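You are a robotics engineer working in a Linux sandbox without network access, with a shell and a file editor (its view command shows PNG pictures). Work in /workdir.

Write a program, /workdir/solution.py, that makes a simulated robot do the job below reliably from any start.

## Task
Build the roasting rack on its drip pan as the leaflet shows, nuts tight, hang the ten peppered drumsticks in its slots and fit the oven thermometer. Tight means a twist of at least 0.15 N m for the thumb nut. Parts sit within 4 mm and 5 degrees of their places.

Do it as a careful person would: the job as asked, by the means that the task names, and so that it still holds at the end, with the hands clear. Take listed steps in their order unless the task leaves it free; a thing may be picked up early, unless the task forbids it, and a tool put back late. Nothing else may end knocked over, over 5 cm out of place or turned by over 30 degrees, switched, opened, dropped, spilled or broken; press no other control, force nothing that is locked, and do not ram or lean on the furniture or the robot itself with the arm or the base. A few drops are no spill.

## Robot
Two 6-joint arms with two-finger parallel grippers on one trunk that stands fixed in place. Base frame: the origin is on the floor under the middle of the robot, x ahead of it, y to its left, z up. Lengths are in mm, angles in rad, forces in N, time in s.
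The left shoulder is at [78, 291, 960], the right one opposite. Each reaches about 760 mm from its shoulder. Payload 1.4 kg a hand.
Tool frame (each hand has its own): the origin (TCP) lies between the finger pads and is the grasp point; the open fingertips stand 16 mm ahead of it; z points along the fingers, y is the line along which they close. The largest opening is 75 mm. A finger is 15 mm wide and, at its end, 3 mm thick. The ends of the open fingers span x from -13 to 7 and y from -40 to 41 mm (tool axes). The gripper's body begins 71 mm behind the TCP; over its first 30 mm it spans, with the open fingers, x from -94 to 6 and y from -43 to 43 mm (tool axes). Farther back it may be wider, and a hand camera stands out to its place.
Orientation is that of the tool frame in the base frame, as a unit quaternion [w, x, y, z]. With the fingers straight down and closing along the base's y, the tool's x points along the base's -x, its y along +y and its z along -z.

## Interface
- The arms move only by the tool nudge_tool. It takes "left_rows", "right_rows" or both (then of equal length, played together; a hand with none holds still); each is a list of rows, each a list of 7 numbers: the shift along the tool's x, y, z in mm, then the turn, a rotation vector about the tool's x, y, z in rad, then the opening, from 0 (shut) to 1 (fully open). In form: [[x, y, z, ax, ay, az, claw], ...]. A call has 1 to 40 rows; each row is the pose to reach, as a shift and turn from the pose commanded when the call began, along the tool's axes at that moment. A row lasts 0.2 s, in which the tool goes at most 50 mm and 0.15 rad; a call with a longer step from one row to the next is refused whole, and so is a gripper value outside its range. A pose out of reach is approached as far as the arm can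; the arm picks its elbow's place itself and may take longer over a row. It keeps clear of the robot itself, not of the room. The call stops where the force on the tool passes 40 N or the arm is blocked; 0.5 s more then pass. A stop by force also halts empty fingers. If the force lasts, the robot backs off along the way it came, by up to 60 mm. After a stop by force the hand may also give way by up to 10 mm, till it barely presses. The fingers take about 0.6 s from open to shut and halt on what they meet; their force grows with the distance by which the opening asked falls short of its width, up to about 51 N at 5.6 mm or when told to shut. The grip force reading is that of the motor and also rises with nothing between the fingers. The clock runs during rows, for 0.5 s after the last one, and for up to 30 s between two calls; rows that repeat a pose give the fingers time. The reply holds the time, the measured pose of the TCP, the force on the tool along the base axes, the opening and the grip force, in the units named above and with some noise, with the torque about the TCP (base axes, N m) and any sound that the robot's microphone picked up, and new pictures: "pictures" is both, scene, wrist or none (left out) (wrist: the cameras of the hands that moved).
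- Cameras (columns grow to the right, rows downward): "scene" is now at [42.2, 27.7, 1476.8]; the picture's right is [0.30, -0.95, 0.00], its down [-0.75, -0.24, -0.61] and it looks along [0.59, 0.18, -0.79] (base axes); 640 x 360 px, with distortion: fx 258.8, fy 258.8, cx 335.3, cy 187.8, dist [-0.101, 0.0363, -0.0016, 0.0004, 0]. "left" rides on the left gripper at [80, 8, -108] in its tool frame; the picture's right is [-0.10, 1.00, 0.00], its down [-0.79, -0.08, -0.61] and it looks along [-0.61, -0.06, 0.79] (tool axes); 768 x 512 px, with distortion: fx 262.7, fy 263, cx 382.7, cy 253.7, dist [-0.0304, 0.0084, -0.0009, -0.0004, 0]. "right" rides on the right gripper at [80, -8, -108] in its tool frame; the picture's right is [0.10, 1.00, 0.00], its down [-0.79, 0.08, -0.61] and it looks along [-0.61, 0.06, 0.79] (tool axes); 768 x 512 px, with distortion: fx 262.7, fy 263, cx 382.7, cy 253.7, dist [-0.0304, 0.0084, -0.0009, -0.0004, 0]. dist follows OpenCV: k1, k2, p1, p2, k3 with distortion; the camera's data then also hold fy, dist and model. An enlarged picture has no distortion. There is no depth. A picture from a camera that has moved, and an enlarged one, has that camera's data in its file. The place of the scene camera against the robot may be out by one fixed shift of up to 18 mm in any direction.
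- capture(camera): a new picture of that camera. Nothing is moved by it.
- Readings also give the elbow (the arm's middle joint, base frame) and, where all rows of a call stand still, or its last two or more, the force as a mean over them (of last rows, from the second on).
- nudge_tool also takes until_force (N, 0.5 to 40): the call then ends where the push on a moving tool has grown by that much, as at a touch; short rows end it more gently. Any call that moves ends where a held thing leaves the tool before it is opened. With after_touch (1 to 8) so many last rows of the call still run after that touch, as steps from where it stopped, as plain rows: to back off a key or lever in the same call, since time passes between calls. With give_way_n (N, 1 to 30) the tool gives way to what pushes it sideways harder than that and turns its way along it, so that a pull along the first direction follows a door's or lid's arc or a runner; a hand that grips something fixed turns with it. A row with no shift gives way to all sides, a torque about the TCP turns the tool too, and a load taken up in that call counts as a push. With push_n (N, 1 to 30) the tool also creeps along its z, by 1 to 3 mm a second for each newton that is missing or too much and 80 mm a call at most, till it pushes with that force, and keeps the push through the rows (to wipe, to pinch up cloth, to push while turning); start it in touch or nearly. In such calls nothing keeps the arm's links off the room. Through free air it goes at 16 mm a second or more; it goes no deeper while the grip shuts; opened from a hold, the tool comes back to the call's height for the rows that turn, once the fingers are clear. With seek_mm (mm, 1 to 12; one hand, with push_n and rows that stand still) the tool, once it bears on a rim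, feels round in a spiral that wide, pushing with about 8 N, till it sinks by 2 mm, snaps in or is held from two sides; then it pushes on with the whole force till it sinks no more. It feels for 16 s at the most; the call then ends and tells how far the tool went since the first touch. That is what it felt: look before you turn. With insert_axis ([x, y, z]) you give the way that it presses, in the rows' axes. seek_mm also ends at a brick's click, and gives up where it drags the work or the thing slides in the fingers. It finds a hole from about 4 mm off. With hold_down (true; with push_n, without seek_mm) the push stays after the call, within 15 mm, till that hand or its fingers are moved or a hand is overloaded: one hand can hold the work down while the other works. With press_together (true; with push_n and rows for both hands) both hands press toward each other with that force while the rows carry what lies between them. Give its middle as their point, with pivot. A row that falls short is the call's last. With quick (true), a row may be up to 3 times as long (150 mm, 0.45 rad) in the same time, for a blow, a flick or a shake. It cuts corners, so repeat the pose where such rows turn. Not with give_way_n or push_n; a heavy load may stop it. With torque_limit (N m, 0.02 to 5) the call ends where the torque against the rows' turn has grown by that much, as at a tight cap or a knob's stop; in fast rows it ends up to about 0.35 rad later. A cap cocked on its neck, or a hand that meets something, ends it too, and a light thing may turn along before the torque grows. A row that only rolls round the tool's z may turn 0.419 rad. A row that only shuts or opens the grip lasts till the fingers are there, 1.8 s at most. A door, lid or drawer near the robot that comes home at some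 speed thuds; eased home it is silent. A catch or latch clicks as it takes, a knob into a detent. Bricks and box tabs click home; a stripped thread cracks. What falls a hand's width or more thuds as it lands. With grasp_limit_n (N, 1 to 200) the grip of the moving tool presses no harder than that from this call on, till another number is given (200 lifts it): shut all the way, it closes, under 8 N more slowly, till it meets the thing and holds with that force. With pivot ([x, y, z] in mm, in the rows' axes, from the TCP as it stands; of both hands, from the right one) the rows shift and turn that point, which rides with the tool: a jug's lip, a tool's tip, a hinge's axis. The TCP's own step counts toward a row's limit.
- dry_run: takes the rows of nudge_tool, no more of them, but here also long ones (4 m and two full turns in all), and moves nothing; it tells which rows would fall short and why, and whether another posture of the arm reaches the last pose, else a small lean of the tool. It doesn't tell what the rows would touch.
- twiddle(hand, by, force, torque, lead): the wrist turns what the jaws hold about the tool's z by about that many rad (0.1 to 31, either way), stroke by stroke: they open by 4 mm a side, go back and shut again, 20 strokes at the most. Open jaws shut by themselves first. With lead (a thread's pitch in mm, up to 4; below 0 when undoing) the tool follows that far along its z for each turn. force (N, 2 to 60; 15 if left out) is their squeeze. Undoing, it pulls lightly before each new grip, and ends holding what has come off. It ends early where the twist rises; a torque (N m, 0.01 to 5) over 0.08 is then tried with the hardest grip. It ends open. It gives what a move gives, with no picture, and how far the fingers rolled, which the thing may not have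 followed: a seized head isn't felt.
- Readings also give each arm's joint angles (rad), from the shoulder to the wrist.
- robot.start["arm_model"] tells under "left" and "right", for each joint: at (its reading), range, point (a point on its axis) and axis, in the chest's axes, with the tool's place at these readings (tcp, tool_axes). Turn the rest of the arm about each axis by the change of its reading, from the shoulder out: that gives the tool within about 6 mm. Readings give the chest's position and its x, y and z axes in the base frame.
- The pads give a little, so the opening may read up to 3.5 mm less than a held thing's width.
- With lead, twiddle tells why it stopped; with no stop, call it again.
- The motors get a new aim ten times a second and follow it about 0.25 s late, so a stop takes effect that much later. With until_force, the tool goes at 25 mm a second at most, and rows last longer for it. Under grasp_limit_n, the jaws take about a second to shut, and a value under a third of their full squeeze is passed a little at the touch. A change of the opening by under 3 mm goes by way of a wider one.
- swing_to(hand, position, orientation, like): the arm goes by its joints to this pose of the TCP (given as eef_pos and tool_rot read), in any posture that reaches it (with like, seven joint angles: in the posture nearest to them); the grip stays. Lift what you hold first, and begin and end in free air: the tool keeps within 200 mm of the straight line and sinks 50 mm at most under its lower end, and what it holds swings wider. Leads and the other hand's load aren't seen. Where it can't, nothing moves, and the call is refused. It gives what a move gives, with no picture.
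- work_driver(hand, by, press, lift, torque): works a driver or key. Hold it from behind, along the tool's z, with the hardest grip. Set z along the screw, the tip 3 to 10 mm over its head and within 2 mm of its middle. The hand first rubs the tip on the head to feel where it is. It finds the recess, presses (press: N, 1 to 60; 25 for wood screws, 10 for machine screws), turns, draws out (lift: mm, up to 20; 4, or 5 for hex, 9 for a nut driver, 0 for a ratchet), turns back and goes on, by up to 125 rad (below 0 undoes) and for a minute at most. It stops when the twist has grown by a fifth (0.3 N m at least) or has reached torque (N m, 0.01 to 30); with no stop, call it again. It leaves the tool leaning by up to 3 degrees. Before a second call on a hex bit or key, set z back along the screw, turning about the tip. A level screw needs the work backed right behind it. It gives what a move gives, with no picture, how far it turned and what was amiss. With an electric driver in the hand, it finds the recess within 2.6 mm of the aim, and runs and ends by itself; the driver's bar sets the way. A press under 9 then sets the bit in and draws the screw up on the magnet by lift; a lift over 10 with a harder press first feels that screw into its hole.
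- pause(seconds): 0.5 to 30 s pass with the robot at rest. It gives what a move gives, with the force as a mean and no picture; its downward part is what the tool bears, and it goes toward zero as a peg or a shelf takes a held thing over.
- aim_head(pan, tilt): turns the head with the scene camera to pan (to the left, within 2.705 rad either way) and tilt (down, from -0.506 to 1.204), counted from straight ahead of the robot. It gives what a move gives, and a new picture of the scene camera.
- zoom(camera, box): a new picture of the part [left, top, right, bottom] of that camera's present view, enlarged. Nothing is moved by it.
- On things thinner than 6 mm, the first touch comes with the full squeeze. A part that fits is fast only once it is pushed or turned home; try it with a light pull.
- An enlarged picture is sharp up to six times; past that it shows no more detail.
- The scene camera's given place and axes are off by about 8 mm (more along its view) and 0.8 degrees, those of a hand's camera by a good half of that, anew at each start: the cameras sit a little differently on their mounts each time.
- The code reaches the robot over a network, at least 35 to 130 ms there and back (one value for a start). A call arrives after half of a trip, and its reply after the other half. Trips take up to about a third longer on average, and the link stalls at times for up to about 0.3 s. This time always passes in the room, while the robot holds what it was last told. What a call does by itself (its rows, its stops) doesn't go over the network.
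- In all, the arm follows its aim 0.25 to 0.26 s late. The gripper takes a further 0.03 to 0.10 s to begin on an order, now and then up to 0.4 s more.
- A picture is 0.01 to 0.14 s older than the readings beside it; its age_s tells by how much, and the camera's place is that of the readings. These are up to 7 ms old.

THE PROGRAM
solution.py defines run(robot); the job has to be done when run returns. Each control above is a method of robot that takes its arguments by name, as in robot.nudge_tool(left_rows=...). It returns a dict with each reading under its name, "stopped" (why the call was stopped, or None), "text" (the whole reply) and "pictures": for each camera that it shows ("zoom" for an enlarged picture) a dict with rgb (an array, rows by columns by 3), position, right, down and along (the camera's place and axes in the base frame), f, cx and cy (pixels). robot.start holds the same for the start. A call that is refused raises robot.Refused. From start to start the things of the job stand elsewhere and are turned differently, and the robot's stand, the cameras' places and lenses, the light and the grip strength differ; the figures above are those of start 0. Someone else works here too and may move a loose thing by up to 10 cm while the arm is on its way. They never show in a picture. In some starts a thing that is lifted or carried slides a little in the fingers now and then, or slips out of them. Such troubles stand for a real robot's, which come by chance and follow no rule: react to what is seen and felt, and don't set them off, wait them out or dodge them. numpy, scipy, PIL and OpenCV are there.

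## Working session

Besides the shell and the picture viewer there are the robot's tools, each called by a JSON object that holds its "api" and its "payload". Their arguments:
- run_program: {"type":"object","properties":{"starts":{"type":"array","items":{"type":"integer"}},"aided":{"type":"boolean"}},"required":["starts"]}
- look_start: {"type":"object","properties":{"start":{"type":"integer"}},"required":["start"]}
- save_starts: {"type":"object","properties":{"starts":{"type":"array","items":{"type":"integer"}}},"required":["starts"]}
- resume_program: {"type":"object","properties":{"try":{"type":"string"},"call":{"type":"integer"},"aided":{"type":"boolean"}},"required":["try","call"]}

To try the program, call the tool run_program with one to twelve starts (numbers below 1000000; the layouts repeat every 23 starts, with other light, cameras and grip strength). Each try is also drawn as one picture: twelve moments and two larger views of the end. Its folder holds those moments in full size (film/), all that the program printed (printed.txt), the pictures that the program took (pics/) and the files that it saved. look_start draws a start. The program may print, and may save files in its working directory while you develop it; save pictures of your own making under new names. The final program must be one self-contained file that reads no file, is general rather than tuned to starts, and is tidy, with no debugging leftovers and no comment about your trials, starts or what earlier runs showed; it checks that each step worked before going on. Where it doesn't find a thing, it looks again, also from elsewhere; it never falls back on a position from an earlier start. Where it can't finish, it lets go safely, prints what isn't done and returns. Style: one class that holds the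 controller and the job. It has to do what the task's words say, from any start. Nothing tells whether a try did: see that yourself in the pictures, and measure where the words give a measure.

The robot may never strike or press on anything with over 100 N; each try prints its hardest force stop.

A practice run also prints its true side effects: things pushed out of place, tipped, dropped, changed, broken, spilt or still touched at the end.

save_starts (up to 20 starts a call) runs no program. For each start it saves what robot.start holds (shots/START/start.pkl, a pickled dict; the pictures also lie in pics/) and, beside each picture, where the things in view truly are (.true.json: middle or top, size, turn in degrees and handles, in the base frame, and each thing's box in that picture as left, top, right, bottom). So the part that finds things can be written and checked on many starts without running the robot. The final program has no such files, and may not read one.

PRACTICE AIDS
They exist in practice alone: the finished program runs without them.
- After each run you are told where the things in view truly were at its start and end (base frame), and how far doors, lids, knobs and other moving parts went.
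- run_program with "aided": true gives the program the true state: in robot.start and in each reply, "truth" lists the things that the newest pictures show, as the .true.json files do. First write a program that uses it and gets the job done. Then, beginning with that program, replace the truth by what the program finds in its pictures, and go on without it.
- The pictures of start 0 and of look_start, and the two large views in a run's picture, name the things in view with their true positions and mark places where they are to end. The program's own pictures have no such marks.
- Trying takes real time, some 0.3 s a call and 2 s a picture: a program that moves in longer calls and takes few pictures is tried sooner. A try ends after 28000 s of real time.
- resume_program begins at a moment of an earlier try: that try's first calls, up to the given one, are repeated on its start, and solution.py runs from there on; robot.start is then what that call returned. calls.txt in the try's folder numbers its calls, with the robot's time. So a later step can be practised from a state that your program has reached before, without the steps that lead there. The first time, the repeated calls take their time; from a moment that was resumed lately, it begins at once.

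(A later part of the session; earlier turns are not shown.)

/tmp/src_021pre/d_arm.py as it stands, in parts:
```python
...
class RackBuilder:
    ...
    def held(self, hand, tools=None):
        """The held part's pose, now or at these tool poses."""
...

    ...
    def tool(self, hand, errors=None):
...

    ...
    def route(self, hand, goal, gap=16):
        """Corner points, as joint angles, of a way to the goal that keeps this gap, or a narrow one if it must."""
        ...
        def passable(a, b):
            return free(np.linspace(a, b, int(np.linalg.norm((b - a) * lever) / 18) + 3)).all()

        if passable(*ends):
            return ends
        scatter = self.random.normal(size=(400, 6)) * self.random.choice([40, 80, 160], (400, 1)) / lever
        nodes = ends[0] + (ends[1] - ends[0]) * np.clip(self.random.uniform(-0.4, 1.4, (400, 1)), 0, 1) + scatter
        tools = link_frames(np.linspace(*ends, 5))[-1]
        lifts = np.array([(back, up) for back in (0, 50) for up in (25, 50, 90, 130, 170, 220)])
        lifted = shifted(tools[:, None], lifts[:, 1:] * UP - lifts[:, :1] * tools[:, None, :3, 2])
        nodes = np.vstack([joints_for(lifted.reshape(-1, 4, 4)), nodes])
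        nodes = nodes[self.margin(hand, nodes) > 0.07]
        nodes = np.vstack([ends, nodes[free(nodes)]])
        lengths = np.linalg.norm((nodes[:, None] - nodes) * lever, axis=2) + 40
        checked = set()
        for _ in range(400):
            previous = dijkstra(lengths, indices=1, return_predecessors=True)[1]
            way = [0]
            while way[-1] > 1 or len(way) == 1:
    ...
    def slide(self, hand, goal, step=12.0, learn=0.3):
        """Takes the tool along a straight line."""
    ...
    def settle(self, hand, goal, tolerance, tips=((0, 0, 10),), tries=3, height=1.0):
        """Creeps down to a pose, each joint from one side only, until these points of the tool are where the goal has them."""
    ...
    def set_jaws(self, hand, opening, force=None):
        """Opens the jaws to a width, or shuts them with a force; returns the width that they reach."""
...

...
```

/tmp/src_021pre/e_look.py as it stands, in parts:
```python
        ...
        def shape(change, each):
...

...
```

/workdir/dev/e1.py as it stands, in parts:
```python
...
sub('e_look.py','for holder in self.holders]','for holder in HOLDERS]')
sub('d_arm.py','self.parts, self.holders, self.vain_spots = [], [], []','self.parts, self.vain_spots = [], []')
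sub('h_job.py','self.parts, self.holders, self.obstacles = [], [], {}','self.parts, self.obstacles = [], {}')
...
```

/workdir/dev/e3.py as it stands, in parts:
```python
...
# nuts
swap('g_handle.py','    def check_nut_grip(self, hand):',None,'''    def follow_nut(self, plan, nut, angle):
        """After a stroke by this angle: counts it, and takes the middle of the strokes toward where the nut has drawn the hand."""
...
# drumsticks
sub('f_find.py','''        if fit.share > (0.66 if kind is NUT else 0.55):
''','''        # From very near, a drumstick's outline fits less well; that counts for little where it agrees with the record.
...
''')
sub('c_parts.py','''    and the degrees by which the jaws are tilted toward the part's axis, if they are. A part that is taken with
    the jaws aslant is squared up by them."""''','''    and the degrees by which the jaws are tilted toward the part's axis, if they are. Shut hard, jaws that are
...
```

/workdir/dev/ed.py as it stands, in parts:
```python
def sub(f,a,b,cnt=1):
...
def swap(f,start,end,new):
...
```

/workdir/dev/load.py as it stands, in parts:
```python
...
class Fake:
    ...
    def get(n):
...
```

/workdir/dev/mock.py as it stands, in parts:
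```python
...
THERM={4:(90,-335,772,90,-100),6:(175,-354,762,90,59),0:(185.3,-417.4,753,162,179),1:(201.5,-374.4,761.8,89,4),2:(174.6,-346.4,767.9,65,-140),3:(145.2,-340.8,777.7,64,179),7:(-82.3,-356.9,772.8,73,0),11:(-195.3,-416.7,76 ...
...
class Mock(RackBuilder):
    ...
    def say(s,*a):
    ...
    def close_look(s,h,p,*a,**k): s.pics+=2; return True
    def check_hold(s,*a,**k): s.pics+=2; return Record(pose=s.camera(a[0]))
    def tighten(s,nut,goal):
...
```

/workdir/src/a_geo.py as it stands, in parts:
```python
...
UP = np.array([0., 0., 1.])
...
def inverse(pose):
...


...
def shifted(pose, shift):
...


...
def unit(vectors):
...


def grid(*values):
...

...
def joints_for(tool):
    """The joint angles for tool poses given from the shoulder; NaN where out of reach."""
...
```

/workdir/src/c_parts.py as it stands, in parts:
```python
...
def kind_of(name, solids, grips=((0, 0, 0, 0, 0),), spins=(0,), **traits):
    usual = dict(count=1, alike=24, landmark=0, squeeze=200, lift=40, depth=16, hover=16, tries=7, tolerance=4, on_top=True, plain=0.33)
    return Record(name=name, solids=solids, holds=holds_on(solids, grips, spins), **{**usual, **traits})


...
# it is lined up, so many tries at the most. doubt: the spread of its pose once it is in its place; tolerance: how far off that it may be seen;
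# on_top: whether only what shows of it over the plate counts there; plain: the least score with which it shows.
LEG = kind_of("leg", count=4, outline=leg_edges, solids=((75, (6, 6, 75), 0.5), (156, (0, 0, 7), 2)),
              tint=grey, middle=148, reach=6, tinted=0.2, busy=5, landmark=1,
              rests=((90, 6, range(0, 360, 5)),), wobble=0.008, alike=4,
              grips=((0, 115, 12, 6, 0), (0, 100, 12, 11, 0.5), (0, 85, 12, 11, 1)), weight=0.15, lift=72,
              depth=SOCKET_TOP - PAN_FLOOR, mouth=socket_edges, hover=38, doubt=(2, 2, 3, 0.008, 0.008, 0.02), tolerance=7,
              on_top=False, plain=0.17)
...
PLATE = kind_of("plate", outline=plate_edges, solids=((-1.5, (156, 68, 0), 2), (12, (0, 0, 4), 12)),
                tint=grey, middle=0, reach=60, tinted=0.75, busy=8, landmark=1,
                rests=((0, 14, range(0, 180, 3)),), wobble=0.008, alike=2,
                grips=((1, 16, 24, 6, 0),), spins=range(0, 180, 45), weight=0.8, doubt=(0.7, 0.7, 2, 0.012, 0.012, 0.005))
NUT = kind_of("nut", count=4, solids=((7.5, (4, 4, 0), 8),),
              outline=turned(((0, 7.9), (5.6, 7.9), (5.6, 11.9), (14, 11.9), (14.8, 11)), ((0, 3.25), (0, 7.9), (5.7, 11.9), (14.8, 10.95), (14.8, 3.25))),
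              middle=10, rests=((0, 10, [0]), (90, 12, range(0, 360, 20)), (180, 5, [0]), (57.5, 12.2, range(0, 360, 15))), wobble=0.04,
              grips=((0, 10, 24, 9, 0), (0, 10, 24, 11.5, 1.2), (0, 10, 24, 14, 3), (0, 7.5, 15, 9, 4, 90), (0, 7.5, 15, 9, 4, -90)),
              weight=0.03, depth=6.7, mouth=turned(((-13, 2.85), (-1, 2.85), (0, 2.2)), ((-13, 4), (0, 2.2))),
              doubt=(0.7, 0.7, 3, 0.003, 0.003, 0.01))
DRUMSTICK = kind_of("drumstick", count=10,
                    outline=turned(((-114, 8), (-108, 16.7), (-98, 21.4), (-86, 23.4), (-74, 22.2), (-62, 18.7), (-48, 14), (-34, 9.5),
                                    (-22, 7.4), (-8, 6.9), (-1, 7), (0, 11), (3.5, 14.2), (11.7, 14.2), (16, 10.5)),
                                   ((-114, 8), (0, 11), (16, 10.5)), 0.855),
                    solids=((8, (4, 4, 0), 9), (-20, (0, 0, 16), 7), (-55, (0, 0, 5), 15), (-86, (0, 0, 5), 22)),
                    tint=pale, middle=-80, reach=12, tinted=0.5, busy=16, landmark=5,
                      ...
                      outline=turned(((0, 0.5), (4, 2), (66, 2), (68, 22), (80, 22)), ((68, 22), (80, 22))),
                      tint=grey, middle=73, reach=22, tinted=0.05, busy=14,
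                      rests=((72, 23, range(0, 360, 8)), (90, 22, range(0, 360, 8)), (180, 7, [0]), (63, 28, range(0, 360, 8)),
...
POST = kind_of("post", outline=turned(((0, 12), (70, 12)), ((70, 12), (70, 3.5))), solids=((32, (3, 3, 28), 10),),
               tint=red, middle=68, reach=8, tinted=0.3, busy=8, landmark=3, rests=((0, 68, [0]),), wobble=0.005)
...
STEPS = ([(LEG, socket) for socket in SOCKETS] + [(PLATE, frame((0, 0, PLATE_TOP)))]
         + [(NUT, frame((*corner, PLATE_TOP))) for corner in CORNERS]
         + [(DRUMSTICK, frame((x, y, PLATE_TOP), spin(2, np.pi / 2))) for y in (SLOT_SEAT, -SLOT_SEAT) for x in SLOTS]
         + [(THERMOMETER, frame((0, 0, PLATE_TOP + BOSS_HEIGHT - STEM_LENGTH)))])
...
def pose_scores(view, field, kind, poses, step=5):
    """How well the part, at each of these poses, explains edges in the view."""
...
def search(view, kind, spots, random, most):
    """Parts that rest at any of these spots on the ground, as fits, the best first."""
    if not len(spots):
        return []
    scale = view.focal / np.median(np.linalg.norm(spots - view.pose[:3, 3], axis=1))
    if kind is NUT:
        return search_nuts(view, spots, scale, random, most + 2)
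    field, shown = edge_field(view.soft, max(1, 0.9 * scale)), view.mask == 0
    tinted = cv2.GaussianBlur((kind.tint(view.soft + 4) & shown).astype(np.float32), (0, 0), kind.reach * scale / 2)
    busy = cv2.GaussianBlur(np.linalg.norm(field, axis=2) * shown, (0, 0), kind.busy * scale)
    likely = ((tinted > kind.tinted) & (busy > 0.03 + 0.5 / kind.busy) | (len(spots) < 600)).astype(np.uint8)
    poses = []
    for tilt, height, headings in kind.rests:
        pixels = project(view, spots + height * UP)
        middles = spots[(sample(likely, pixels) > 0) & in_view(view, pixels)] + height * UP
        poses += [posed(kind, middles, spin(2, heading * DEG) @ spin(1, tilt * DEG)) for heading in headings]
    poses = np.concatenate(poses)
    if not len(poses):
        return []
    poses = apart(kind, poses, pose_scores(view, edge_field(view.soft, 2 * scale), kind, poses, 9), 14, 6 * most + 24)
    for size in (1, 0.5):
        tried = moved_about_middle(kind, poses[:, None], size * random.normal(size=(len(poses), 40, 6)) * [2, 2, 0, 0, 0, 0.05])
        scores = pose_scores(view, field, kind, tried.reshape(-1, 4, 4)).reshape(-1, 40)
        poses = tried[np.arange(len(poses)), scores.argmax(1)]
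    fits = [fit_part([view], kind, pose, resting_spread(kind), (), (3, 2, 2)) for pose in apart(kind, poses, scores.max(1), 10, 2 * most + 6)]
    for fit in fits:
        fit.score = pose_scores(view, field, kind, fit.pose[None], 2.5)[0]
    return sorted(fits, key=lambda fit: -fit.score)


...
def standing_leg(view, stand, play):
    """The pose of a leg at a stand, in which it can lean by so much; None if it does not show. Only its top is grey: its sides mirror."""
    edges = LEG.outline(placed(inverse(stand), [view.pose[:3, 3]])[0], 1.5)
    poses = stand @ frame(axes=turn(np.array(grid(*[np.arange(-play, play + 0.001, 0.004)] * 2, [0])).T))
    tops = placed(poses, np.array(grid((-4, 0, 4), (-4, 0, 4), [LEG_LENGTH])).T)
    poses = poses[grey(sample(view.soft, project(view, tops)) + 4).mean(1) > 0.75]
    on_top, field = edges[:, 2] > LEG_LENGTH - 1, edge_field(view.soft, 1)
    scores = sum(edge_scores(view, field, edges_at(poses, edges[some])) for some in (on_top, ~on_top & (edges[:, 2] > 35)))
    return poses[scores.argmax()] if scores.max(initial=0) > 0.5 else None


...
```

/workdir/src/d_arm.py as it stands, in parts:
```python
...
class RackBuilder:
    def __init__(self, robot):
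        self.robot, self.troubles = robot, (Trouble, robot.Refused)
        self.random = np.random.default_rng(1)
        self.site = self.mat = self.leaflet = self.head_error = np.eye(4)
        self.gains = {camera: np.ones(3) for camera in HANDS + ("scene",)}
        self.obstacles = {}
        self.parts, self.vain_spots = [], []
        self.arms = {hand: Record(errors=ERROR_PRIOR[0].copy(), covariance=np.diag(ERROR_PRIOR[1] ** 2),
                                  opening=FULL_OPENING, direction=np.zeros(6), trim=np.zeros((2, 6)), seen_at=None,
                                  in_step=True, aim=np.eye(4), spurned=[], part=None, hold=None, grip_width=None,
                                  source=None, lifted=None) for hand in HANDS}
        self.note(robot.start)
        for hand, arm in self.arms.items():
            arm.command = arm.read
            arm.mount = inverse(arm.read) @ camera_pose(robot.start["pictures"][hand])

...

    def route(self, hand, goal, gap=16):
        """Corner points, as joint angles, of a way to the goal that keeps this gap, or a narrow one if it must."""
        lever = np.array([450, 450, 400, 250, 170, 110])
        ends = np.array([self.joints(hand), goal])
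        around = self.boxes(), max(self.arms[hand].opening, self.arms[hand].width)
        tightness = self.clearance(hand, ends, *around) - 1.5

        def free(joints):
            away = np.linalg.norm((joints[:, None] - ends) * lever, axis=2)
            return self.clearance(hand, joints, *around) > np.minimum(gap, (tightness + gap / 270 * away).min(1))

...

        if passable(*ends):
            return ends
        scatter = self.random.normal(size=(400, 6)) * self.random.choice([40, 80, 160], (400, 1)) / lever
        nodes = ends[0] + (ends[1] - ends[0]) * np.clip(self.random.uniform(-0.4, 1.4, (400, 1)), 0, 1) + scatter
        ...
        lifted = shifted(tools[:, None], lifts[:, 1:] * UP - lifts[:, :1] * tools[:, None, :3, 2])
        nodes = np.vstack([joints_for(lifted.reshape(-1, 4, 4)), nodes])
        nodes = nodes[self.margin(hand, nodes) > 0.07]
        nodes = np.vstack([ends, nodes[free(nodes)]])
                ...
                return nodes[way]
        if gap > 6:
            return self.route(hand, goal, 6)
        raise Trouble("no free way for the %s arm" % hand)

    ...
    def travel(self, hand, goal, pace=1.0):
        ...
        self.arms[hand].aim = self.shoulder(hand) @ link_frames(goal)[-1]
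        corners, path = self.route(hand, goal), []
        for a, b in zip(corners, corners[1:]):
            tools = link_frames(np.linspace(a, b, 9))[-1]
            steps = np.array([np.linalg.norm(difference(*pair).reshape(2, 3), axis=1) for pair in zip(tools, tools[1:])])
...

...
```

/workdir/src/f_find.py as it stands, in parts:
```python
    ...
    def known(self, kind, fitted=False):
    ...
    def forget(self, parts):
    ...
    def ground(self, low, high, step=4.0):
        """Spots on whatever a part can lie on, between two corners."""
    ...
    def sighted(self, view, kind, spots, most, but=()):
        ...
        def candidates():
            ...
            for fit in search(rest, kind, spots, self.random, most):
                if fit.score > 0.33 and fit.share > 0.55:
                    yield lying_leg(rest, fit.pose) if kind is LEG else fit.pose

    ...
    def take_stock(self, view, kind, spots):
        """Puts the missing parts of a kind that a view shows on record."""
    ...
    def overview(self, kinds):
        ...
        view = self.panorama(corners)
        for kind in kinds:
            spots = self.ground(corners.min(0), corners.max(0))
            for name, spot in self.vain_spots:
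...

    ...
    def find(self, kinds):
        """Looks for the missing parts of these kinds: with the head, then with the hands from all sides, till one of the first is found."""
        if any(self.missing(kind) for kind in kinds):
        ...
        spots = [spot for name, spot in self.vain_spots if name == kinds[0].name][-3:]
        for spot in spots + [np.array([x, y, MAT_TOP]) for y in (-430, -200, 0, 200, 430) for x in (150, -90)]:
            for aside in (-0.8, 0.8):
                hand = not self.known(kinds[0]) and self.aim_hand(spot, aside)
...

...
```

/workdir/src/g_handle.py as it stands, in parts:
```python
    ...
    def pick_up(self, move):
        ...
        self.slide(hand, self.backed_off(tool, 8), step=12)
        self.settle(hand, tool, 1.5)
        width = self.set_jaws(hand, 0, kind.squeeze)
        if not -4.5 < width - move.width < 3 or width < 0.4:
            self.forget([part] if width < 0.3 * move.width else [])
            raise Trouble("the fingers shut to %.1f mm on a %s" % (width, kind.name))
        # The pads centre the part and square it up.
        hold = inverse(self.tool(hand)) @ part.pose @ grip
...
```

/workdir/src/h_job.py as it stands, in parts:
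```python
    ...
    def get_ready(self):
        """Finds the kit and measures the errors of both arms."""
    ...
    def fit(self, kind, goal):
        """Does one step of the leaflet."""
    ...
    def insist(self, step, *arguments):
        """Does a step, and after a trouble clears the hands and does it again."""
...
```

```bash
cd /workdir/src; cat e_look.py
```

```text
    # Looking

    def landmarks(self, eye):
        """The edges of the kit that show from this place."""
        mat = rectangle_edges((0, 0, MAT_TOP), MAT_HALF, 14, 18)
        mat = edges_at(self.mat, mat[np.abs(mat[:, 1]) > 100])
        mat[faces(eye, mat), 2] = TABLE_TOP + 2
        rim = rectangle_edges((0, 0, PAN_RIM), PAN_HALF, 10, 12)
        sockets = [rectangle_edges((*corner, SOCKET_TOP), (10.5, 10.5), 5) for corner in CORNERS]
        fixed = np.vstack([mat[~over_pan(mat)], rim[~faces(eye, rim)]] + sockets)
        edges = [fixed[in_sight(eye, fixed[:, :3], self.boxes(skip=UNSEEN))]]
        for part in self.parts:
            if part.pose is not None and part.kind.landmark:
                outline = part_edges(part.kind, part.pose, eye, 4)[::part.kind.landmark]
                edges.append(outline[in_sight(eye, outline[:, :3], self.boxes(skip=UNSEEN + (part,)))])
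        return np.vstack(edges)

    def covered(self, camera, view):
        """The view, with what the robot and its load hide of it masked out."""
        for hand, arm in self.arms.items():
            frames = self.shoulder(hand) @ np.array(link_frames(self.joints(hand)))
            groups = ARM_BALLS + ((1, balls_along((0, 0, 0), (0, 0, 264), 45, 7)), (6, gripper_balls(hand, arm.width)))
            if camera == hand:
                groups = ((6, gripper_balls(hand, arm.width)[:-7]),)
                if arm.part is not None:
                    groups += ((6, part_balls(arm.part.kind, inverse(frames[6]) @ self.held(hand))),)
            for link, balls in groups if camera in (hand, "scene") else ():
                cover(view.mask, view, placed(frames[link], balls[:, :3]), balls[:, 3] + 4)
        return view

    def picture(self, hand):
        picture = self.call("capture", camera=hand)["pictures"][hand]
        self.arms[hand].read = camera_pose(picture) @ inverse(self.arms[hand].mount)
        return self.covered(hand, make_view(picture, self.camera(hand), self.gains[hand]))

    def balance(self, camera, views):
        """Takes the colour cast out of a camera's pictures, by the colour of the mat."""
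        border = rectangle_edges((0, 0, MAT_TOP), np.subtract(MAT_HALF, 10), 6, 10)[:, :3]
        border = border[np.abs(border[:, 1]) > 110]
        colours = np.vstack([sample(view.soft, project(view, border))[in_view(view, project(view, border))] for view in views]) + 1
        self.gains[camera] = self.gains[camera] * np.clip(MAT_COLOUR / np.median(colours / colours[:, 1:2], 0), 0.8, 1.25)

    def zoomed(self, camera, view, middle, half):
        size = np.array(view.image.shape[1::-1], float)
        middle = np.clip(middle, half, size - half)
        window = [int(v) for v in np.r_[middle - half, middle + half]]
        picture = self.call("zoom", camera=camera, box=window)["pictures"]["zoom"]
        return self.covered(camera, make_view(picture, view.pose, self.gains[camera]))

    def enlarged(self, camera, view, points, most=5.0):
        """An enlarged picture of these points, from a camera that has not moved since the view."""
        size = np.array(view.image.shape[1::-1], float)
        pixels = project(view, np.asarray(points, float))
        half = size / 2 * np.clip((np.ptp(pixels, axis=0) / size).max(), 1 / most, 0.9)
        return self.zoomed(camera, view, (pixels.min(0) + pixels.max(0)) / 2, half)

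    def panorama(self, points):
        """A sharp picture of these points from the head, joined from enlarged ones."""
        view, times = self.survey(points), 3.6
        size = np.array(view.image.shape[1::-1], float)
        pixels = project(view, np.asarray(points, float))
        low, high = np.maximum(pixels.min(0), 0), np.minimum(pixels.max(0), size)
        counts = np.ceil((high - low) * times / size * 1.05)
        focal, centre = view.focal * times, (view.centre - low) * times
        image = cv2.warpAffine(view.image, np.c_[times * np.eye(2), -low * times], tuple(int(v) for v in (high - low) * times))
        for tile in np.array(grid(*map(np.arange, counts))).T:
            part = self.zoomed("scene", view, low + (high - low) * (tile + 0.5) / counts, size / 2 / times)
            ratio = focal / part.focal
            cv2.warpAffine(part.image, np.c_[ratio * np.eye(2), centre - ratio * part.centre], image.shape[1::-1], image,
                           cv2.INTER_LINEAR, cv2.BORDER_TRANSPARENT)
        picture = {"rgb": image, "f": focal, "cx": centre[0] + 0.5, "cy": centre[1] + 0.5}
        return self.covered("scene", make_view(picture, view.pose, self.gains["scene"]))

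    def learn_errors(self, hand, slopes, fit):
        """Takes over a fit of some quantities that depend on the arm's errors by these slopes."""
        arm = self.arms[hand]
        expected = slopes @ arm.covariance @ slopes.T
        gain = arm.covariance @ slopes.T @ np.linalg.inv(expected)
        arm.errors = arm.errors + gain @ fit.values
        arm.covariance = arm.covariance - gain @ (expected - fit.covariance) @ gain.T

    def rough_matches(self, view, edges, spread):
        """A few changes of a camera's pose that put the edges about where the red of the mat ends."""
        best, edges = np.zeros((1, 6)), edges[::len(edges) // 200 + 1]
        for share, blur in ((1.2, 9), (0.45, 5), (0.2, 3), (0.1, 2)):
            changes = best[self.random.integers(len(best), size=4000)]
            changes = changes + share * self.random.multivariate_normal(np.zeros(6), spread, 4000)
            poses = frame(view.pose[:3, 3] + changes[:, :3], turn(changes[:, 3:]) @ view.pose[:3, :3])
            scores = edge_scores(view, edge_field(redness(view), blur), edges_at(view.pose @ inverse(poses), edges))
            best = changes[np.argsort(-scores)[:40]]
        return best[:12:3]

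    def look(self, hand):
        """A picture from a hand, matched to the kit; the match corrects the model of the arm."""
        arm = self.arms[hand]
        view = self.picture(hand)
        joints = self.motor_joints(hand)
        if arm.seen_at is not None:
            kept = np.ones(len(arm.errors))
            kept[PASSING] = np.exp(-0.05 - 2 * np.abs(joints - arm.seen_at).max())
            arm.errors = arm.errors * kept
            arm.covariance = arm.covariance * np.outer(kept, kept) + np.diag((1 - kept ** 2) * ERROR_PRIOR[1] ** 2)
        arm.seen_at = joints
        pose = view.pose = self.camera(hand)
        slopes = np.array([difference(self.camera(hand, arm.errors + 1e-4 * probe), pose) / 1e-4
                           for probe in np.eye(len(arm.errors))]).T
        spread = slopes @ arm.covariance @ slopes.T
        doubt = np.sqrt(np.trace(spread[3:, 3:]) + np.trace(spread[:3, :3]) / 250 ** 2)
        edges = thinned(view, self.landmarks(pose[:3, 3]))

        def attempt(covariance, start, reaches):
            return fit_edges([view], lambda change, _: edges_at(pose @ inverse(nudged(pose, change)), edges),
                             slopes @ covariance @ slopes.T, reaches, start)

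        fit = attempt(arm.covariance, None, (5, 3, 2))
        if doubt > 1.0 * DEG:
            fits = [attempt(arm.covariance, start, (7, 5, 3, 2, 2)) for start in self.rough_matches(view, edges, spread)]
            fit = max([fit] + fits, key=lambda each: each.hits)
        elif fit.share < 0.72:
            wider = arm.covariance.copy()
            wider[PASSING, PASSING] += np.diag(3 * ERROR_PRIOR[1, PASSING]) ** 2
            second = attempt(wider, None, (12, 8, 5, 3, 2))
            if second.hits > max(45, 1.15 * fit.hits) and second.share > 0.55:
                fit, arm.covariance = second, wider
        view.matched = fit.hits >= 35 and fit.share > 0.5
        doubtful = not view.matched or fit.share < 0.58 or np.linalg.norm(fit.values[:3]) > 8
        if doubtful and "unexplored" not in self.obstacles and self.survey(RACK).pushed:
            return self.look(hand)
        if view.matched:
            self.learn_errors(hand, slopes, fit)
            view.pose = self.camera(hand)
        return view

    def find_site(self):
        """Finds the mat with the pan on it, and the leaflet, with the head camera."""
        self.site, self.mat = frame((440, 30, 0)), np.eye(4)
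        for pan, tilt in ((0, 1.0), (0.25, 0.95), (-0.25, 0.95)):
            picture = self.call("aim_head", pan=pan, tilt=tilt)["pictures"]["scene"]
            view = self.covered("scene", make_view(picture, inverse(self.site) @ camera_pose(picture), self.gains["scene"]))
            mat = level_search(view, redness(view), self.landmarks(view.pose[:3, 3])[::2],
                               ((12, 3 * DEG, (14, 22, 5), 4), (4, DEG, (3, 3, 3), 2.5)))
            edges, level = self.landmarks(placed(inverse(mat), [view.pose[:3, 3]])[0]), mat @ frame((0, 0, MAT_TOP))
            fit = fit_edges([view], lambda change, _: edges_at(nudged(level, change) @ frame((0, 0, -MAT_TOP)), edges),
                            [20, 20, 12, 0.7 * DEG, 0.7 * DEG, 3 * DEG], (8, 5, 3, 2, 2))
            if fit.share > 0.5:
                mat = nudged(mat, fit.values * [1, 1, 0, 0, 0, 1])
                self.site, self.head_error = self.site @ mat, frame((0, 0, MAT_TOP)) @ inverse(nudged(level, fit.values)) @ mat
                view.pose = self.head_error @ inverse(mat) @ view.pose
                self.leaflet = find_leaflet(view)
                self.balance("scene", [view])
                return
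        raise Trouble("the mat with the pan is not in sight")

    def place_room(self):
        """Records the obstacles other than the parts."""
        chest = frame(np.mean([self.shoulder(hand)[:3, 3] for hand in HANDS], 0), self.site[:3, :3].T)
        self.obstacles.update(robot=robot_boxes(chest), pan=pan_boxes(),
                              sockets=[block((*corner - 10.5, TABLE_TOP), (*corner + 10.5, SOCKET_TOP)) for corner in CORNERS],
                              holders=[block((-12, -12, 0), (12, 12, 18), self.mat @ holder) for holder in HOLDERS],
                              leaflet=[block((-8, -216, -160), (305, 216, 8), self.mat @ self.leaflet)],
                              ground=[block((-240, -620, 600), (600, 620, TABLE_TOP - BRUSH), self.mat),
                                      block((*np.negative(MAT_HALF), 700), (*MAT_HALF, MAT_TOP - BRUSH), self.mat)])

    def face(self, points):
        """Turns the head to some points, and gives its view."""
        way = placed(self.site, [np.mean(points, 0)])[0] - HEAD
        picture = self.call("aim_head", pan=float(np.arctan2(way[1], way[0])),
                            tilt=float(min(1.2, np.arctan2(-way[2], np.hypot(*way[:2])))))["pictures"]["scene"]
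        return self.covered("scene", make_view(picture, self.head_error @ inverse(self.site) @ camera_pose(picture), self.gains["scene"]))

    def survey(self, points):
        """The head's view of some points, matched to the kit; the match also tells whether the pan has been pushed."""
        view = self.face(points)
        pose, views = view.pose, [view, self.enlarged("scene", view, points)]
        landmarks = self.landmarks(pose[:3, 3])
        shown = {id(each): thinned(each, landmarks) for each in views}

        def motion(change):
            return frame((*change[6:8], 0), spin(2, change[8]))

        def shape(change, each):
            edges = shown[id(each)]
            return edges_at(pose @ inverse(nudged(pose, change)), np.where(over_pan(edges)[:, None], edges_at(motion(change), edges), edges))

        head = [3, 3, 3, 0.3 * DEG, 0.3 * DEG, 0.3 * DEG]
        fit = fit_edges(views, shape, head + [2, 2, 0.7 * DEG], (5, 3, 2, 2))
        edges = shown[id(view)][over_pan(shown[id(view)])]
        if len(edges) > 20:
            rough = level_search(view, view.soft, edges, ((8, 3 * DEG, (13, 13, 4), 1.8), (2.5, DEG, (3, 3, 3), 1)))
            second = fit_edges(views, shape, head + [50, 50, 10 * DEG], (5, 3, 2, 2), np.r_[np.zeros(6), difference(rough, np.eye(4))[[0, 1, 5]]])
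            fit = second if second.hits > 1.03 * fit.hits + 6 else fit
        way = np.linalg.norm(fit.values[6:] * [1, 1, 150])
        view.pushed = fit.hits >= 40 and way > 1.8
        if fit.hits >= 40:
            view.pose = inverse(motion(fit.values)) @ nudged(pose, fit.values)
            self.head_error = view.pose @ inverse(pose) @ self.head_error
        if view.pushed:
            self.follow_pan(motion(fit.values))
            if way > 8:
                raise Trouble("the pan has been pushed")
        return view

    def follow_pan(self, motion):
        """Moves the site frame along with the pan; all that is not over the pan stays behind."""
        back = inverse(motion)
        self.site, self.mat, self.head_error = self.site @ motion, back @ self.mat, self.head_error @ motion
        for part in self.parts:
            if part.pose is not None and not over_pan(middle_of(part.kind, part.pose)):
                part.pose = back @ part.pose
        for arm in self.arms.values():
            arm.covariance[SHOULDER_SHIFT, SHOULDER_SHIFT] += np.diag([1.5, 1.5, 0]) ** 2
            if arm.part is not None and not over_pan(arm.source[:3, 3]):
                arm.source, arm.lifted = back @ arm.source, back @ arm.lifted
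        self.place_room()

    def calibrate(self, hand):
        """Shows the kit to a hand's camera from several postures, then finds the fingers in its pictures."""
        arm, inward = self.arms[hand], MIRROR[hand]
        way = -self.shoulder(hand)[:2, 3]
        self.set_jaws(hand, FULL_OPENING)
        for attempt in range(3):
            arm.errors, arm.covariance, views = ERROR_PRIOR[0].copy(), np.diag(ERROR_PRIOR[1] ** 2), []
            for aside, out, height, lean, roll, tilt in np.roll(VIEWPOINTS, attempt, 0):
                heading = np.arctan2(way[1], way[0]) - inward * aside * DEG
                origin = self.shoulder(hand)[:3, 3] * [1, 1, 0] + (out * np.cos(heading), out * np.sin(heading), height)
                pose = frame(origin, pointing(heading, lean * DEG) @ spin(0, inward * tilt * DEG) @ spin(2, -inward * roll * DEG))
                if self.strain(hand, pose[None, None], self.boxes(), FULL_OPENING, least=5)[0] < np.inf:
                    self.travel(hand, pose)
                    views.append(self.look(hand))
            if sum(view.matched for view in views) >= max(4, len(views) - 1) and self.find_fingers(hand, views):
                self.balance(hand, views)
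                return
        raise Trouble("the %s hand's camera could not be matched to the kit" % hand)

    def find_fingers(self, hand, views):
        arm = self.arms[hand]
        mount, edges = nudged(arm.mount, arm.errors[MOUNT]), finger_edges(arm.width)
        views = [Record(**{**vars(view), "pose": mount, "mask": None}) for view in views]
        shifts = np.array(grid(*[np.arange(-9, 9.1, 1.2)] * 3)).T
        start = shifts[np.argmax(sum(edge_scores(view, edge_field(view.soft, 1.5), edges_at(frame(-shifts), edges)) for view in views))]
        fit = fit_edges(views, lambda change, _: edges_at(mount @ inverse(nudged(mount, change)), edges),
                        arm.covariance[MOUNT, MOUNT], (3, 2, 2), np.r_[start, 0, 0, 0])
        if fit.share > 0.5:
            self.learn_errors(hand, np.eye(len(arm.errors))[MOUNT], fit)
        return fit.share > 0.5
```

```bash
cd /workdir/dev; export OMP_NUM_THREADS=1; grep -l "no free way" ../runs/020_start*/log.txt; grep -n "BRUSH" ../src/a_geo.py; cat > e4.py <<'E'
from ed import *
swap('d_arm.py','    def route(self, hand, goal, gap=16):','        lever =','''    def route(self, hand, goal, gaps=(16, 6, 6, 3)):
        """Corner points, as joint angles, of a way to the goal that keeps the first of these gaps with which one is found."""
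''')
sub('d_arm.py','np.minimum(gap, (tightness + gap / 270 * away).min(1))','np.minimum(gaps[0], (tightness + gaps[0] / 270 * away).min(1))')
sub('d_arm.py','''        nodes = np.vstack([joints_for(lifted.reshape(-1, 4, 4)), nodes])
''','''        nodes = np.vstack([joints_for(lifted.reshape(-1, 4, 4)), nodes, *self.arms[hand].routes[-4:]])
''')
sub('d_arm.py','''        if gap > 6:
            return self.route(hand, goal, 6)
''','''        if len(gaps) > 1:
            return self.route(hand, goal, gaps[1:])
''')
sub('d_arm.py','''        corners, path = self.route(hand, goal), []
''','''        corners, path = self.route(hand, goal), []
        self.arms[hand].routes.append(corners)
''')
sub('d_arm.py','spurned=[], part=None,','spurned=[], routes=[], part=None,')
sub('g_handle.py','''        self.settle(hand, tool, 1.5)
        width = self''','''        self.settle(hand, tool, 1.5)
        if move.width < 5:
            # Where one finger stands on the table, the other gets low enough for a thin part only with the jaws half shut.
            self.set_jaws(hand, move.width + 6)
            self.slide(hand, shifted(tool, -1 * UP), step=2, learn=0)
        width = self''')
sub('c_parts.py','on_top=True, plain=0.33)','on_top=True, plain=0.33,\n                 distinct=0.33)')
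sub('c_parts.py','''# on_top: whether only what shows of it over the plate counts there; plain: the least score with which it shows.''','''# on_top: whether only what shows of it over the plate counts there; plain, distinct: the least score with which it shows there, and loose.''')
sub('c_parts.py','reach=22, tinted=0.05, busy=14,','reach=22, tinted=0.05, busy=14, distinct=0.39,')
sub('c_parts.py','''        fit.score = pose_scores(view, field, kind, fit.pose[None], 2.5)[0]
    return sorted(fits, key=lambda fit: -fit.score)''','''        fit.score = pose_scores(view, field, kind, fit.pose[None], 2.5)[0]
    return sorted(fits, key=lambda fit: -fit.score - 0.4 * fit.share)''')
sub('f_find.py','if fit.score > 0.33 and fit.share > 0.55:','if fit.score > kind.distinct and fit.share > 0.55:')
sub('f_find.py','''        for spot in spots + [np.array(''','''        spots += [post.pose[:3, 3] + 35 * unit(post.pose[:3, 3] * [1, 1, 0] + self.site[:3, 3]) for post in self.known(POST)]
        for spot in spots + [np.array(''')
sub('f_find.py','for aside in (-0.8, 0.8):','for aside in (0.8, -0.8):')
sub('f_find.py','''                    for kind in kinds:
                        self.take_stock(view, kind, self.ground(spot - 170, spot + 170))''','''                    for reach in (45, 170):
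                        for kind in kinds:
                            self.take_stock(view, kind, self.ground(spot - reach, spot + reach))''')
sub('f_find.py','''then with the hands from all sides, till one of the first is found."""''','''then with the hands, till one of the first is found.

        The hands look where one was lost, behind the post, and then everywhere."""''')
sub('f_find.py','''            poses = poses[grey''','''            poses = poses[grey''') if 0 else None
E
python e4.py; python names.py; cat > t103.py <<'E'
from mock import *
import mock
mock.THERM[0]=(-122.7,-324.8,772,90,90)
b=Mock(0,()); b.quiet=True; b.get_ready()
b.forget(b.known(LEG)+b.known(DRUMSTICK)+b.known(PLATE)+b.known(NUT))
for k,pl in STEPS[:-1]: b.parts.append(Record(kind=k,pose=pl,fitted=True,tight=True,allowance=0))
b.quiet=False; t=time.time()
try: b.insist(b.fit,*STEPS[-1])
except Trouble as e: print('FAILED',e)
print('   cpu %d'%(time.time()-t),flush=True)
E
timeout 400 python t103.py; cat t99.py; cat t101.py
```

```text
../runs/020_start46/log.txt
../runs/020_start50/log.txt
../runs/020_start55/log.txt
../runs/020_start88/log.txt
74:BRUSH, ATTEMPTS = 3.5, 8
unused local between change
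unused local polygon_edges step
unused local misses at
unused local socket_edges eye
unused local socket_edges step
unused local holds_on solid
unused local part_boxes pose
unused local search tilt
unused local search middles
unused local search_nuts near
unused local finger_boxes opening
unused local survey landmarks
unused local known kind
unused local known fitted
unused local forget parts
unused local ground on_plate
unused local slot_costs skip
unused local stops headings
unused local next_move runs
unused local lift_way change
unused local layout s
unused local layout nm
unused local desc s
unused local hl s
unused local true name
unused globals {'run'}
unused methods set()
unknown self attrs set()
   [9s] pick right thermometer [-123 -325  772] t90 y90 at 74.0 h90 l-40 r0 -> [  0.   0. 866.] t0 h45 l50 r0
   cpu 23
from load import *
import load,mock
P=pickle.load(open('/tmp/panos.pkl','rb'))
def desc(k,p): return '(%d,%d,t%d)'%(*middle_of(k,p)[:2].round(),np.arccos(np.clip(p[2,2],-1,1))/DEG)
S=search
def logged(view,kind,*a):
    r=S(view,kind,*a); logged.last=r; return r
load.search=logged
part=int(sys.argv[1])
for run,n,tag,w in [p for p in P if p[2]==''][part::2]:
    lay=int(run.split('start')[1])%23
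    try: b=CP(run,'plate')
    except Exception: b=CP('020_start63','plate'); b.n=lay; b.leaflet=mock.leaf(b)
    b.mat=np.eye(4); b.random=np.random.default_rng(0); b.vain_spots=[]
    if not hasattr(b,'leaflet'): b.n=lay; b.leaflet=mock.leaf(b)
    b.obstacles['leaflet']=[block((-8, -216, -160), (305, 216, 8), b.leaflet)]
    v=V(run,n); b.parts=[part_at(globals()[k.upper()],p) for k,p in v.parts if k not in('thermometer','nut')]
    spots=b.ground((-235,-615),(350,520)); t=time.time()
    b.take_stock(v,THERMOMETER,spots); th=' '.join('%s%.2f/%.2f'%(desc(THERMOMETER,f.pose),f.score,f.share) for f in logged.last[:3])
    b.take_stock(v,NUT,spots)
    print(run[:3],lay,'TH',[desc(THERMOMETER,p.pose) for p in b.known(THERMOMETER)],th,'NUT',' '.join(desc(NUT,p.pose) for p in b.known(NUT) if p.pose[1,3]>-285),len(b.known(NUT)),'%ds'%(time.time()-t),flush=True)
from load import *
import load,mock
def desc(k,p): return '(%d,%d,%d,t%d,y%d)'%(*middle_of(k,p).round(),np.arccos(np.clip(p[2,2],-1,1))/DEG,np.arctan2(p[1,2],p[0,2])/DEG)
run='020_start55'; b=CP(run,'hung'); b.random=np.random.default_rng(0); b.forget(b.known(THERMOMETER)); ims=[]
for n in (1409,1413,1417,1486,1490):
    try: v=V(run,n)
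    except Exception: continue
    if v.cam=='scene': continue
    rest=b.unexplained(v,()); out=''
    for spots in (b.ground((-20,-600),(320,-260)),b.ground((110,-430),(200,-340),4)):
        F=search(rest,THERMOMETER,spots,b.random,1); out+=' || '
        for f in F[:2]: out+=' %s %.2f/%.2f h%d'%(desc(THERMOMETER,f.pose),f.score,f.share,f.hits)
    print(n,v.pose[:3,3].round(),out)
    im=v.image.copy(); im[rest.mask>0]//=2
    if F: outline_on(v,THERMOMETER,F[0].pose,im)
    u=project(v,np.array([150,-385,770.])).astype(int); ims.append(cv2.resize(cv2.copyMakeBorder(im,200,200,200,200,0)[u[1]+110:u[1]+290,u[0]+90:u[0]+310],None,fx=2.5,fy=2.5))
cv2.imwrite('/tmp/a.png',np.hstack(ims[:3])[...,::-1])
```

```bash
cd /workdir/dev; export OMP_NUM_THREADS=1; cat > t103.py <<'E'
from mock import *
import mock
mock.THERM[0]=(-122.7,-324.8,772,90,90)
def fresh(n,upto):
    b=Mock(n,()); b.quiet=True; b.get_ready()
    b.forget(b.known(LEG)+b.known(PLATE)+b.known(NUT))
    for k,pl in STEPS[:upto]:
        if k is DRUMSTICK: b.forget([p for p in b.known(DRUMSTICK) if p.pose[1,3]*pl[1,3]>0][:1])
        b.parts.append(Record(kind=k,pose=pl,fitted=True,tight=True,allowance=0))
    b.quiet=False; return b
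R=RackBuilder.route
def route(s,hand,goal,gaps=(16,6,6,3)):
    if len(gaps)<4: s.say('  retry',gaps)
    return R(s,hand,goal,gaps)
RackBuilder.route=route
for seed in range(3):
    b=fresh(0,-1); b.random=np.random.default_rng(seed); t=time.time()
    H=b.hold_costs
    def hc(kind,poses,*a,**k):
        c,T=H(kind,poses,*a,**k)
        if k.get('taking') and poses[0][1,3]<-300: c[:,c.shape[1]//2:]=np.inf
        return c,T
    b.hold_costs=hc
    try: b.insist(b.fit,*STEPS[-1])
    except Trouble as e: print('FAILED',e)
    print('   cpu %d'%(time.time()-t),flush=True)
for n in (9,):
    b=fresh(n,13); b.forget([p for p in b.known(DRUMSTICK) if p.pose[1,3]>0]); t=time.time()
    try: b.insist(b.fit,*STEPS[13])
    except Trouble as e: print('FAILED',e)
    print('   cpu %d'%(time.time()-t),flush=True)
E
(timeout 500 python -u t103.py > /tmp/o1.txt 2>&1 &) ; timeout 500 python t99.py 0 | cut -c1-190; cat /tmp/o1.txt
```

```text
017 0 TH ['(185,-417,t162)'] (185,-417,t162)0.58/0.91 (177,-413,t161)0.57/0.92 (166,-408,t93)0.52/0.78 NUT  4 7s
017 4 TH [] (168,-250,t87)0.38/0.62 (176,-253,t87)0.39/0.59 (224,68,t91)0.33/0.55 NUT (-194,-88,t0) 4 9s
017 7 TH ['(-83,-356,t74)'] (-83,-356,t74)0.57/0.71 (-100,-355,t90)0.36/0.50 (207,-74,t92)0.34/0.42 NUT  4 8s
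017 9 TH [] (295,-214,t73)0.33/0.55 (203,140,t89)0.24/0.60 (204,129,t89)0.21/0.68 NUT  4 7s
017 12 TH ['(-153,-282,t90)'] (-153,-282,t90)0.56/0.68 (202,143,t90)0.27/0.48 (202,133,t88)0.23/0.57 NUT  4 7s
017 17 TH ['(182,-360,t159)'] (182,-360,t159)0.59/0.83 (173,-356,t159)0.57/0.82 (161,-350,t95)0.54/0.73 NUT  3 6s
018 20 TH ['(130,-533,t179)'] (130,-533,t179)0.62/0.83 (127,-530,t92)0.50/0.72 (112,-518,t60)0.45/0.64 NUT  3 7s
018 22 TH ['(135,-421,t65)'] (135,-421,t65)0.47/0.78 (136,-421,t59)0.37/0.72 (135,-419,t58)0.40/0.63 NUT  4 8s
018 3 TH ['(151,-341,t69)'] (151,-341,t69)0.45/0.72 (147,-338,t63)0.47/0.65 (151,-342,t68)0.34/0.63 NUT  4 6s
018 8 TH ['(180,-487,t179)'] (180,-487,t179)0.53/0.90 (176,-485,t94)0.43/0.78 (165,-477,t89)0.39/0.74 NUT  3 8s
018 13 TH ['(7,-534,t179)'] (7,-534,t179)0.56/0.78 (5,-532,t88)0.45/0.75 (-8,-519,t59)0.46/0.70 NUT  3 9s
018 15 TH ['(53,-297,t91)'] (53,-297,t91)0.64/0.80 (59,-302,t162)0.43/0.69 (46,-298,t159)0.40/0.65 NUT  4 10s
020 0 TH ['(184,-416,t161)'] (184,-416,t161)0.57/0.90 (176,-412,t161)0.57/0.90 (174,-411,t93)0.50/0.78 NUT  4 9s
020 5 TH ['(-200,-573,t179)'] (-200,-573,t179)0.57/0.74 (-203,-567,t92)0.34/0.44 (244,124,t89)0.28/0.55 NUT  4 9s
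020 9 TH [] (288,-219,t153)0.38/0.58 (205,129,t89)0.13/0.75 (347,-581,t63)0.24/0.41 NUT  4 9s
020 12 TH ['(-152,-282,t91)'] (-152,-282,t91)0.60/0.90 (-146,-270,t88)0.38/0.63 (224,-112,t92)0.34/0.57 NUT  4 9s
020 17 TH ['(184,-359,t160)'] (184,-359,t160)0.65/0.88 (175,-354,t159)0.64/0.90 (164,-350,t98)0.56/0.75 NUT  4 9s
020 8 TH ['(181,-487,t179)'] (181,-487,t179)0.51/0.85 (177,-485,t94)0.45/0.71 (159,-472,t59)0.33/0.75 NUT  4 8s
   [9s] pick left thermometer [-123 -325  772] t90 y90 at 74.0 h-90 l40 r0 -> [  0.   0. 866.] t0 h90 l-50 r0
   cpu 25
   [9s] pick left thermometer [-123 -325  772] t90 y90 at 74.0 h-90 l40 r0 -> [  0.   0. 866.] t0 h90 l-50 r0
   cpu 21
   [9s] pick left thermometer [-123 -325  772] t90 y90 at 74.0 h-90 l40 r0 -> [  0.   0. 866.] t0 h90 l-50 r0
   cpu 26
   [9s] pick right drumstick [-141 -232  768] t93 y90 at 8.0 h90 l26 r0 -> [-108.   44.  907.] t0 h45 l29 r0
   [25s]   retry (6, 6, 3)
   [25s]   retry (6, 3)
   [25s]   retry (3,)
   [25s] RECOVER load.Trouble: no free way for the right arm ['insist', 'fit', 'hang_drumstick', 'glide', 'travel', 'route', 'route', 'route', 'route', 'route', 'route', 'route', 'route']
   [40s] pick right drumstick [-141 -232  768] t93 y90 at 8.0 h90 l26 r0 -> [-108.   44.  907.] t0 h45 l29 r0
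   [55s]   retry (6, 6, 3)
   [55s]   retry (6, 3)
   [64s] RECOVER load.Trouble: a drumstick hangs askew ['insist', 'fit', 'hang_drumstick']
   [64s]   retry (6, 6, 3)
   [84s] pick right drumstick [-141 -232  768] t93 y90 at 8.0 h90 l26 r0 -> [-108.   44.  907.] t0 h29 l29 r0
   [99s]   retry (6, 6, 3)
   [99s]   retry (6, 3)
   [99s]   retry (3,)
   [99s] RECOVER load.Trouble: no free way for the right arm ['insist', 'fit', 'hang_drumstick', 'glide', 'travel', 'route', 'route', 'route', 'route', 'route', 'route', 'route', 'route']
   [114s] pick right drumstick [-141 -232  768] t93 y90 at 8.0 h90 l26 r0 -> [-108.   44.  907.] t0 h45 l29 r0
   [129s]   retry (6, 6, 3)
   [129s]   retry (6, 3)
   [139s] RECOVER load.Trouble: a drumstick hangs askew ['insist', 'fit', 'hang_drumstick']
   [139s]   retry (6, 6, 3)
   [160s] pick right drumstick [-141 -232  768] t93 y90 at 8.0 h90 l26 r0 -> [-108.   44.  907.] t0 h22 l29 r0
   [175s]   retry (6, 6, 3)
   [175s]   retry (6, 3)
   [175s]   retry (3,)
   [175s] RECOVER load.Trouble: no free way for the right arm ['insist', 'fit', 'hang_drumstick', 'glide', 'travel', 'route', 'route', 'route', 'route', 'route', 'route', 'route', 'route']
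   [190s] pick right drumstick [-141 -232  768] t93 y90 at 8.0 h90 l26 r0 -> [-108.   44.  907.] t0 h22 l29 r0
   [205s]   retry (6, 6, 3)
   [217s] RECOVER load.Trouble: a drumstick hangs askew ['insist', 'fit', 'hang_drumstick']
   [217s]   retry (6, 6, 3)
   [238s] pick right drumstick [-141 -232  768] t93 y90 at 8.0 h90 l26 r0 -> [-108.   44.  907.] t0 h22 l29 r0
```

```bash
cd /workdir/dev; export OMP_NUM_THREADS=1; pkill -f t103.py; python - <<'E'
from ed import *
sub('/workdir/dev/mock.py','''    def check_hold(s,*a,**k): s.pics+=2; return''','''    def check_hold(s,*a,**k): s.pics+=2; s.arms[a[0]].hold=inverse(s.tool(a[0]))@s.held(a[0]); return''')
sub('d_arm.py','''        lifts = np.array([(back, up) for back in (0, 50) for up in (25, 50, 90, 130, 170, 220)])
        lifted = shifted(tools[:, None], lifts[:, 1:] * UP - lifts[:, :1] * tools[:, None, :3, 2])
''','''        back, out, up = (each[:, None] for each in grid((0, 50), (0, 70), (25, 50, 90, 130, 170, 220)))
        lifted = shifted(tools[:, None], up * UP - back * tools[:, None, :3, 2] + out * np.array([1, 0, 0]))
''')
s=open('t103.py').read().replace('range(3)','range(0)').replace('for n in (9,)','for n in (9,6,0,12)'); open('t103.py','w').write(s)
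E
(timeout 280 python -u t103.py > /tmp/o1.txt 2>&1 &) ; timeout 500 python t99.py 1 | cut -c1-190; cat /tmp/o1.txt | cut -c1-150
```

```text
017 1 TH ['(202,-375,t88)'] (202,-375,t88)0.45/0.93 (269,-49,t160)0.36/0.47 (283,-6,t158)0.32/0.53 NUT  4 10s
017 5 TH ['(-201,-575,t179)'] (-201,-575,t179)0.60/0.73 (-202,-572,t72)0.47/0.61 (-202,-573,t163)0.41/0.53 NUT  4 9s
017 8 TH ['(180,-488,t179)'] (180,-488,t179)0.48/0.86 (176,-485,t93)0.43/0.79 (168,126,t89)0.33/0.44 NUT  3 6s
017 10 TH ['(290,-450,t179)'] (290,-450,t179)0.60/0.73 (272,-440,t91)0.48/0.68 (278,-443,t162)0.46/0.70 NUT  2 8s
017 16 TH ['(301,-422,t88)'] (301,-422,t88)0.54/0.78 (304,-422,t63)0.50/0.82 (296,-420,t62)0.43/0.86 NUT  4 6s
017 18 TH ['(192,-188,t91)'] (192,-188,t91)0.41/0.61 (206,-162,t85)0.39/0.54 (190,-95,t58)0.29/0.73 NUT  3 8s
018 21 TH ['(-159,-379,t89)'] (-159,-379,t89)0.53/0.89 (-159,-384,t75)0.47/0.66 (-165,-387,t61)0.32/0.56 NUT  3 8s
018 2 TH ['(181,-347,t68)'] (181,-347,t68)0.54/0.76 (169,-342,t65)0.52/0.76 (179,-67,t89)0.41/0.47 NUT  4 6s
018 6 TH ['(168,-348,t89)'] (168,-348,t89)0.43/0.89 (342,166,t85)0.33/0.79 (-200,-27,t76)0.36/0.70 NUT  3 6s
018 11 TH ['(-195,-416,t92)'] (-195,-416,t92)0.60/0.90 (188,-194,t89)0.37/0.48 (-207,-422,t89)0.35/0.52 NUT  4 5s
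018 14 TH ['(-142,-366,t69)'] (-142,-366,t69)0.53/0.74 (-187,-344,t66)0.43/0.53 (258,-188,t156)0.34/0.52 NUT  4 6s
018 19 TH ['(170,-318,t70)'] (170,-318,t70)0.57/0.71 (155,-312,t61)0.49/0.64 (172,-318,t72)0.46/0.66 NUT  4 6s
020 4 TH [] (212,145,t76)0.31/0.56 (225,69,t91)0.28/0.58 (169,-257,t86)0.30/0.51 NUT (-193,-86,t0) 4 6s
020 7 TH ['(-87,-354,t90)'] (-87,-354,t90)0.56/0.89 (-82,-353,t67)0.54/0.62 (-73,-357,t84)0.42/0.57 NUT  4 6s
020 10 TH ['(292,-449,t179)'] (292,-449,t179)0.62/0.82 (282,-444,t161)0.49/0.74 (280,-443,t162)0.46/0.82 NUT  2 7s
020 16 TH ['(301,-421,t88)'] (301,-421,t88)0.54/0.77 (305,-420,t62)0.52/0.76 (260,-399,t71)0.48/0.73 NUT  4 7s
020 18 TH ['(193,-187,t92)'] (193,-187,t92)0.44/0.64 (351,234,t69)0.30/0.58 (191,-98,t58)0.30/0.57 NUT  3 7s
020 19 TH ['(171,-318,t70)'] (171,-318,t70)0.56/0.82 (159,-311,t63)0.56/0.79 (157,-310,t64)0.59/0.63 NUT  4 8s
   [9s] pick right drumstick [-141 -232  768] t93 y90 at 8.0 h90 l26 r0 -> [-108.   44.  907.] t0 h45 l29 r0
   [25s]   retry (6, 6, 3)
   cpu 4
   [9s] pick right drumstick [-141 -232  768] t93 y90 at 8.0 h90 l26 r0 -> [-108.   44.  907.] t0 h45 l29 r0
   [25s]   retry (6, 6, 3)
   cpu 5
   [9s] pick right drumstick [-141 -232  768] t93 y90 at 8.0 h90 l26 r0 -> [-108.   44.  907.] t0 h45 l40 r0
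   cpu 2
   [9s] pick right drumstick [-141 -232  768] t93 y90 at 8.0 h90 l26 r0 -> [-108.   44.  907.] t0 h45 l20 r0
   [25s]   retry (6, 6, 3)
   cpu 4
```

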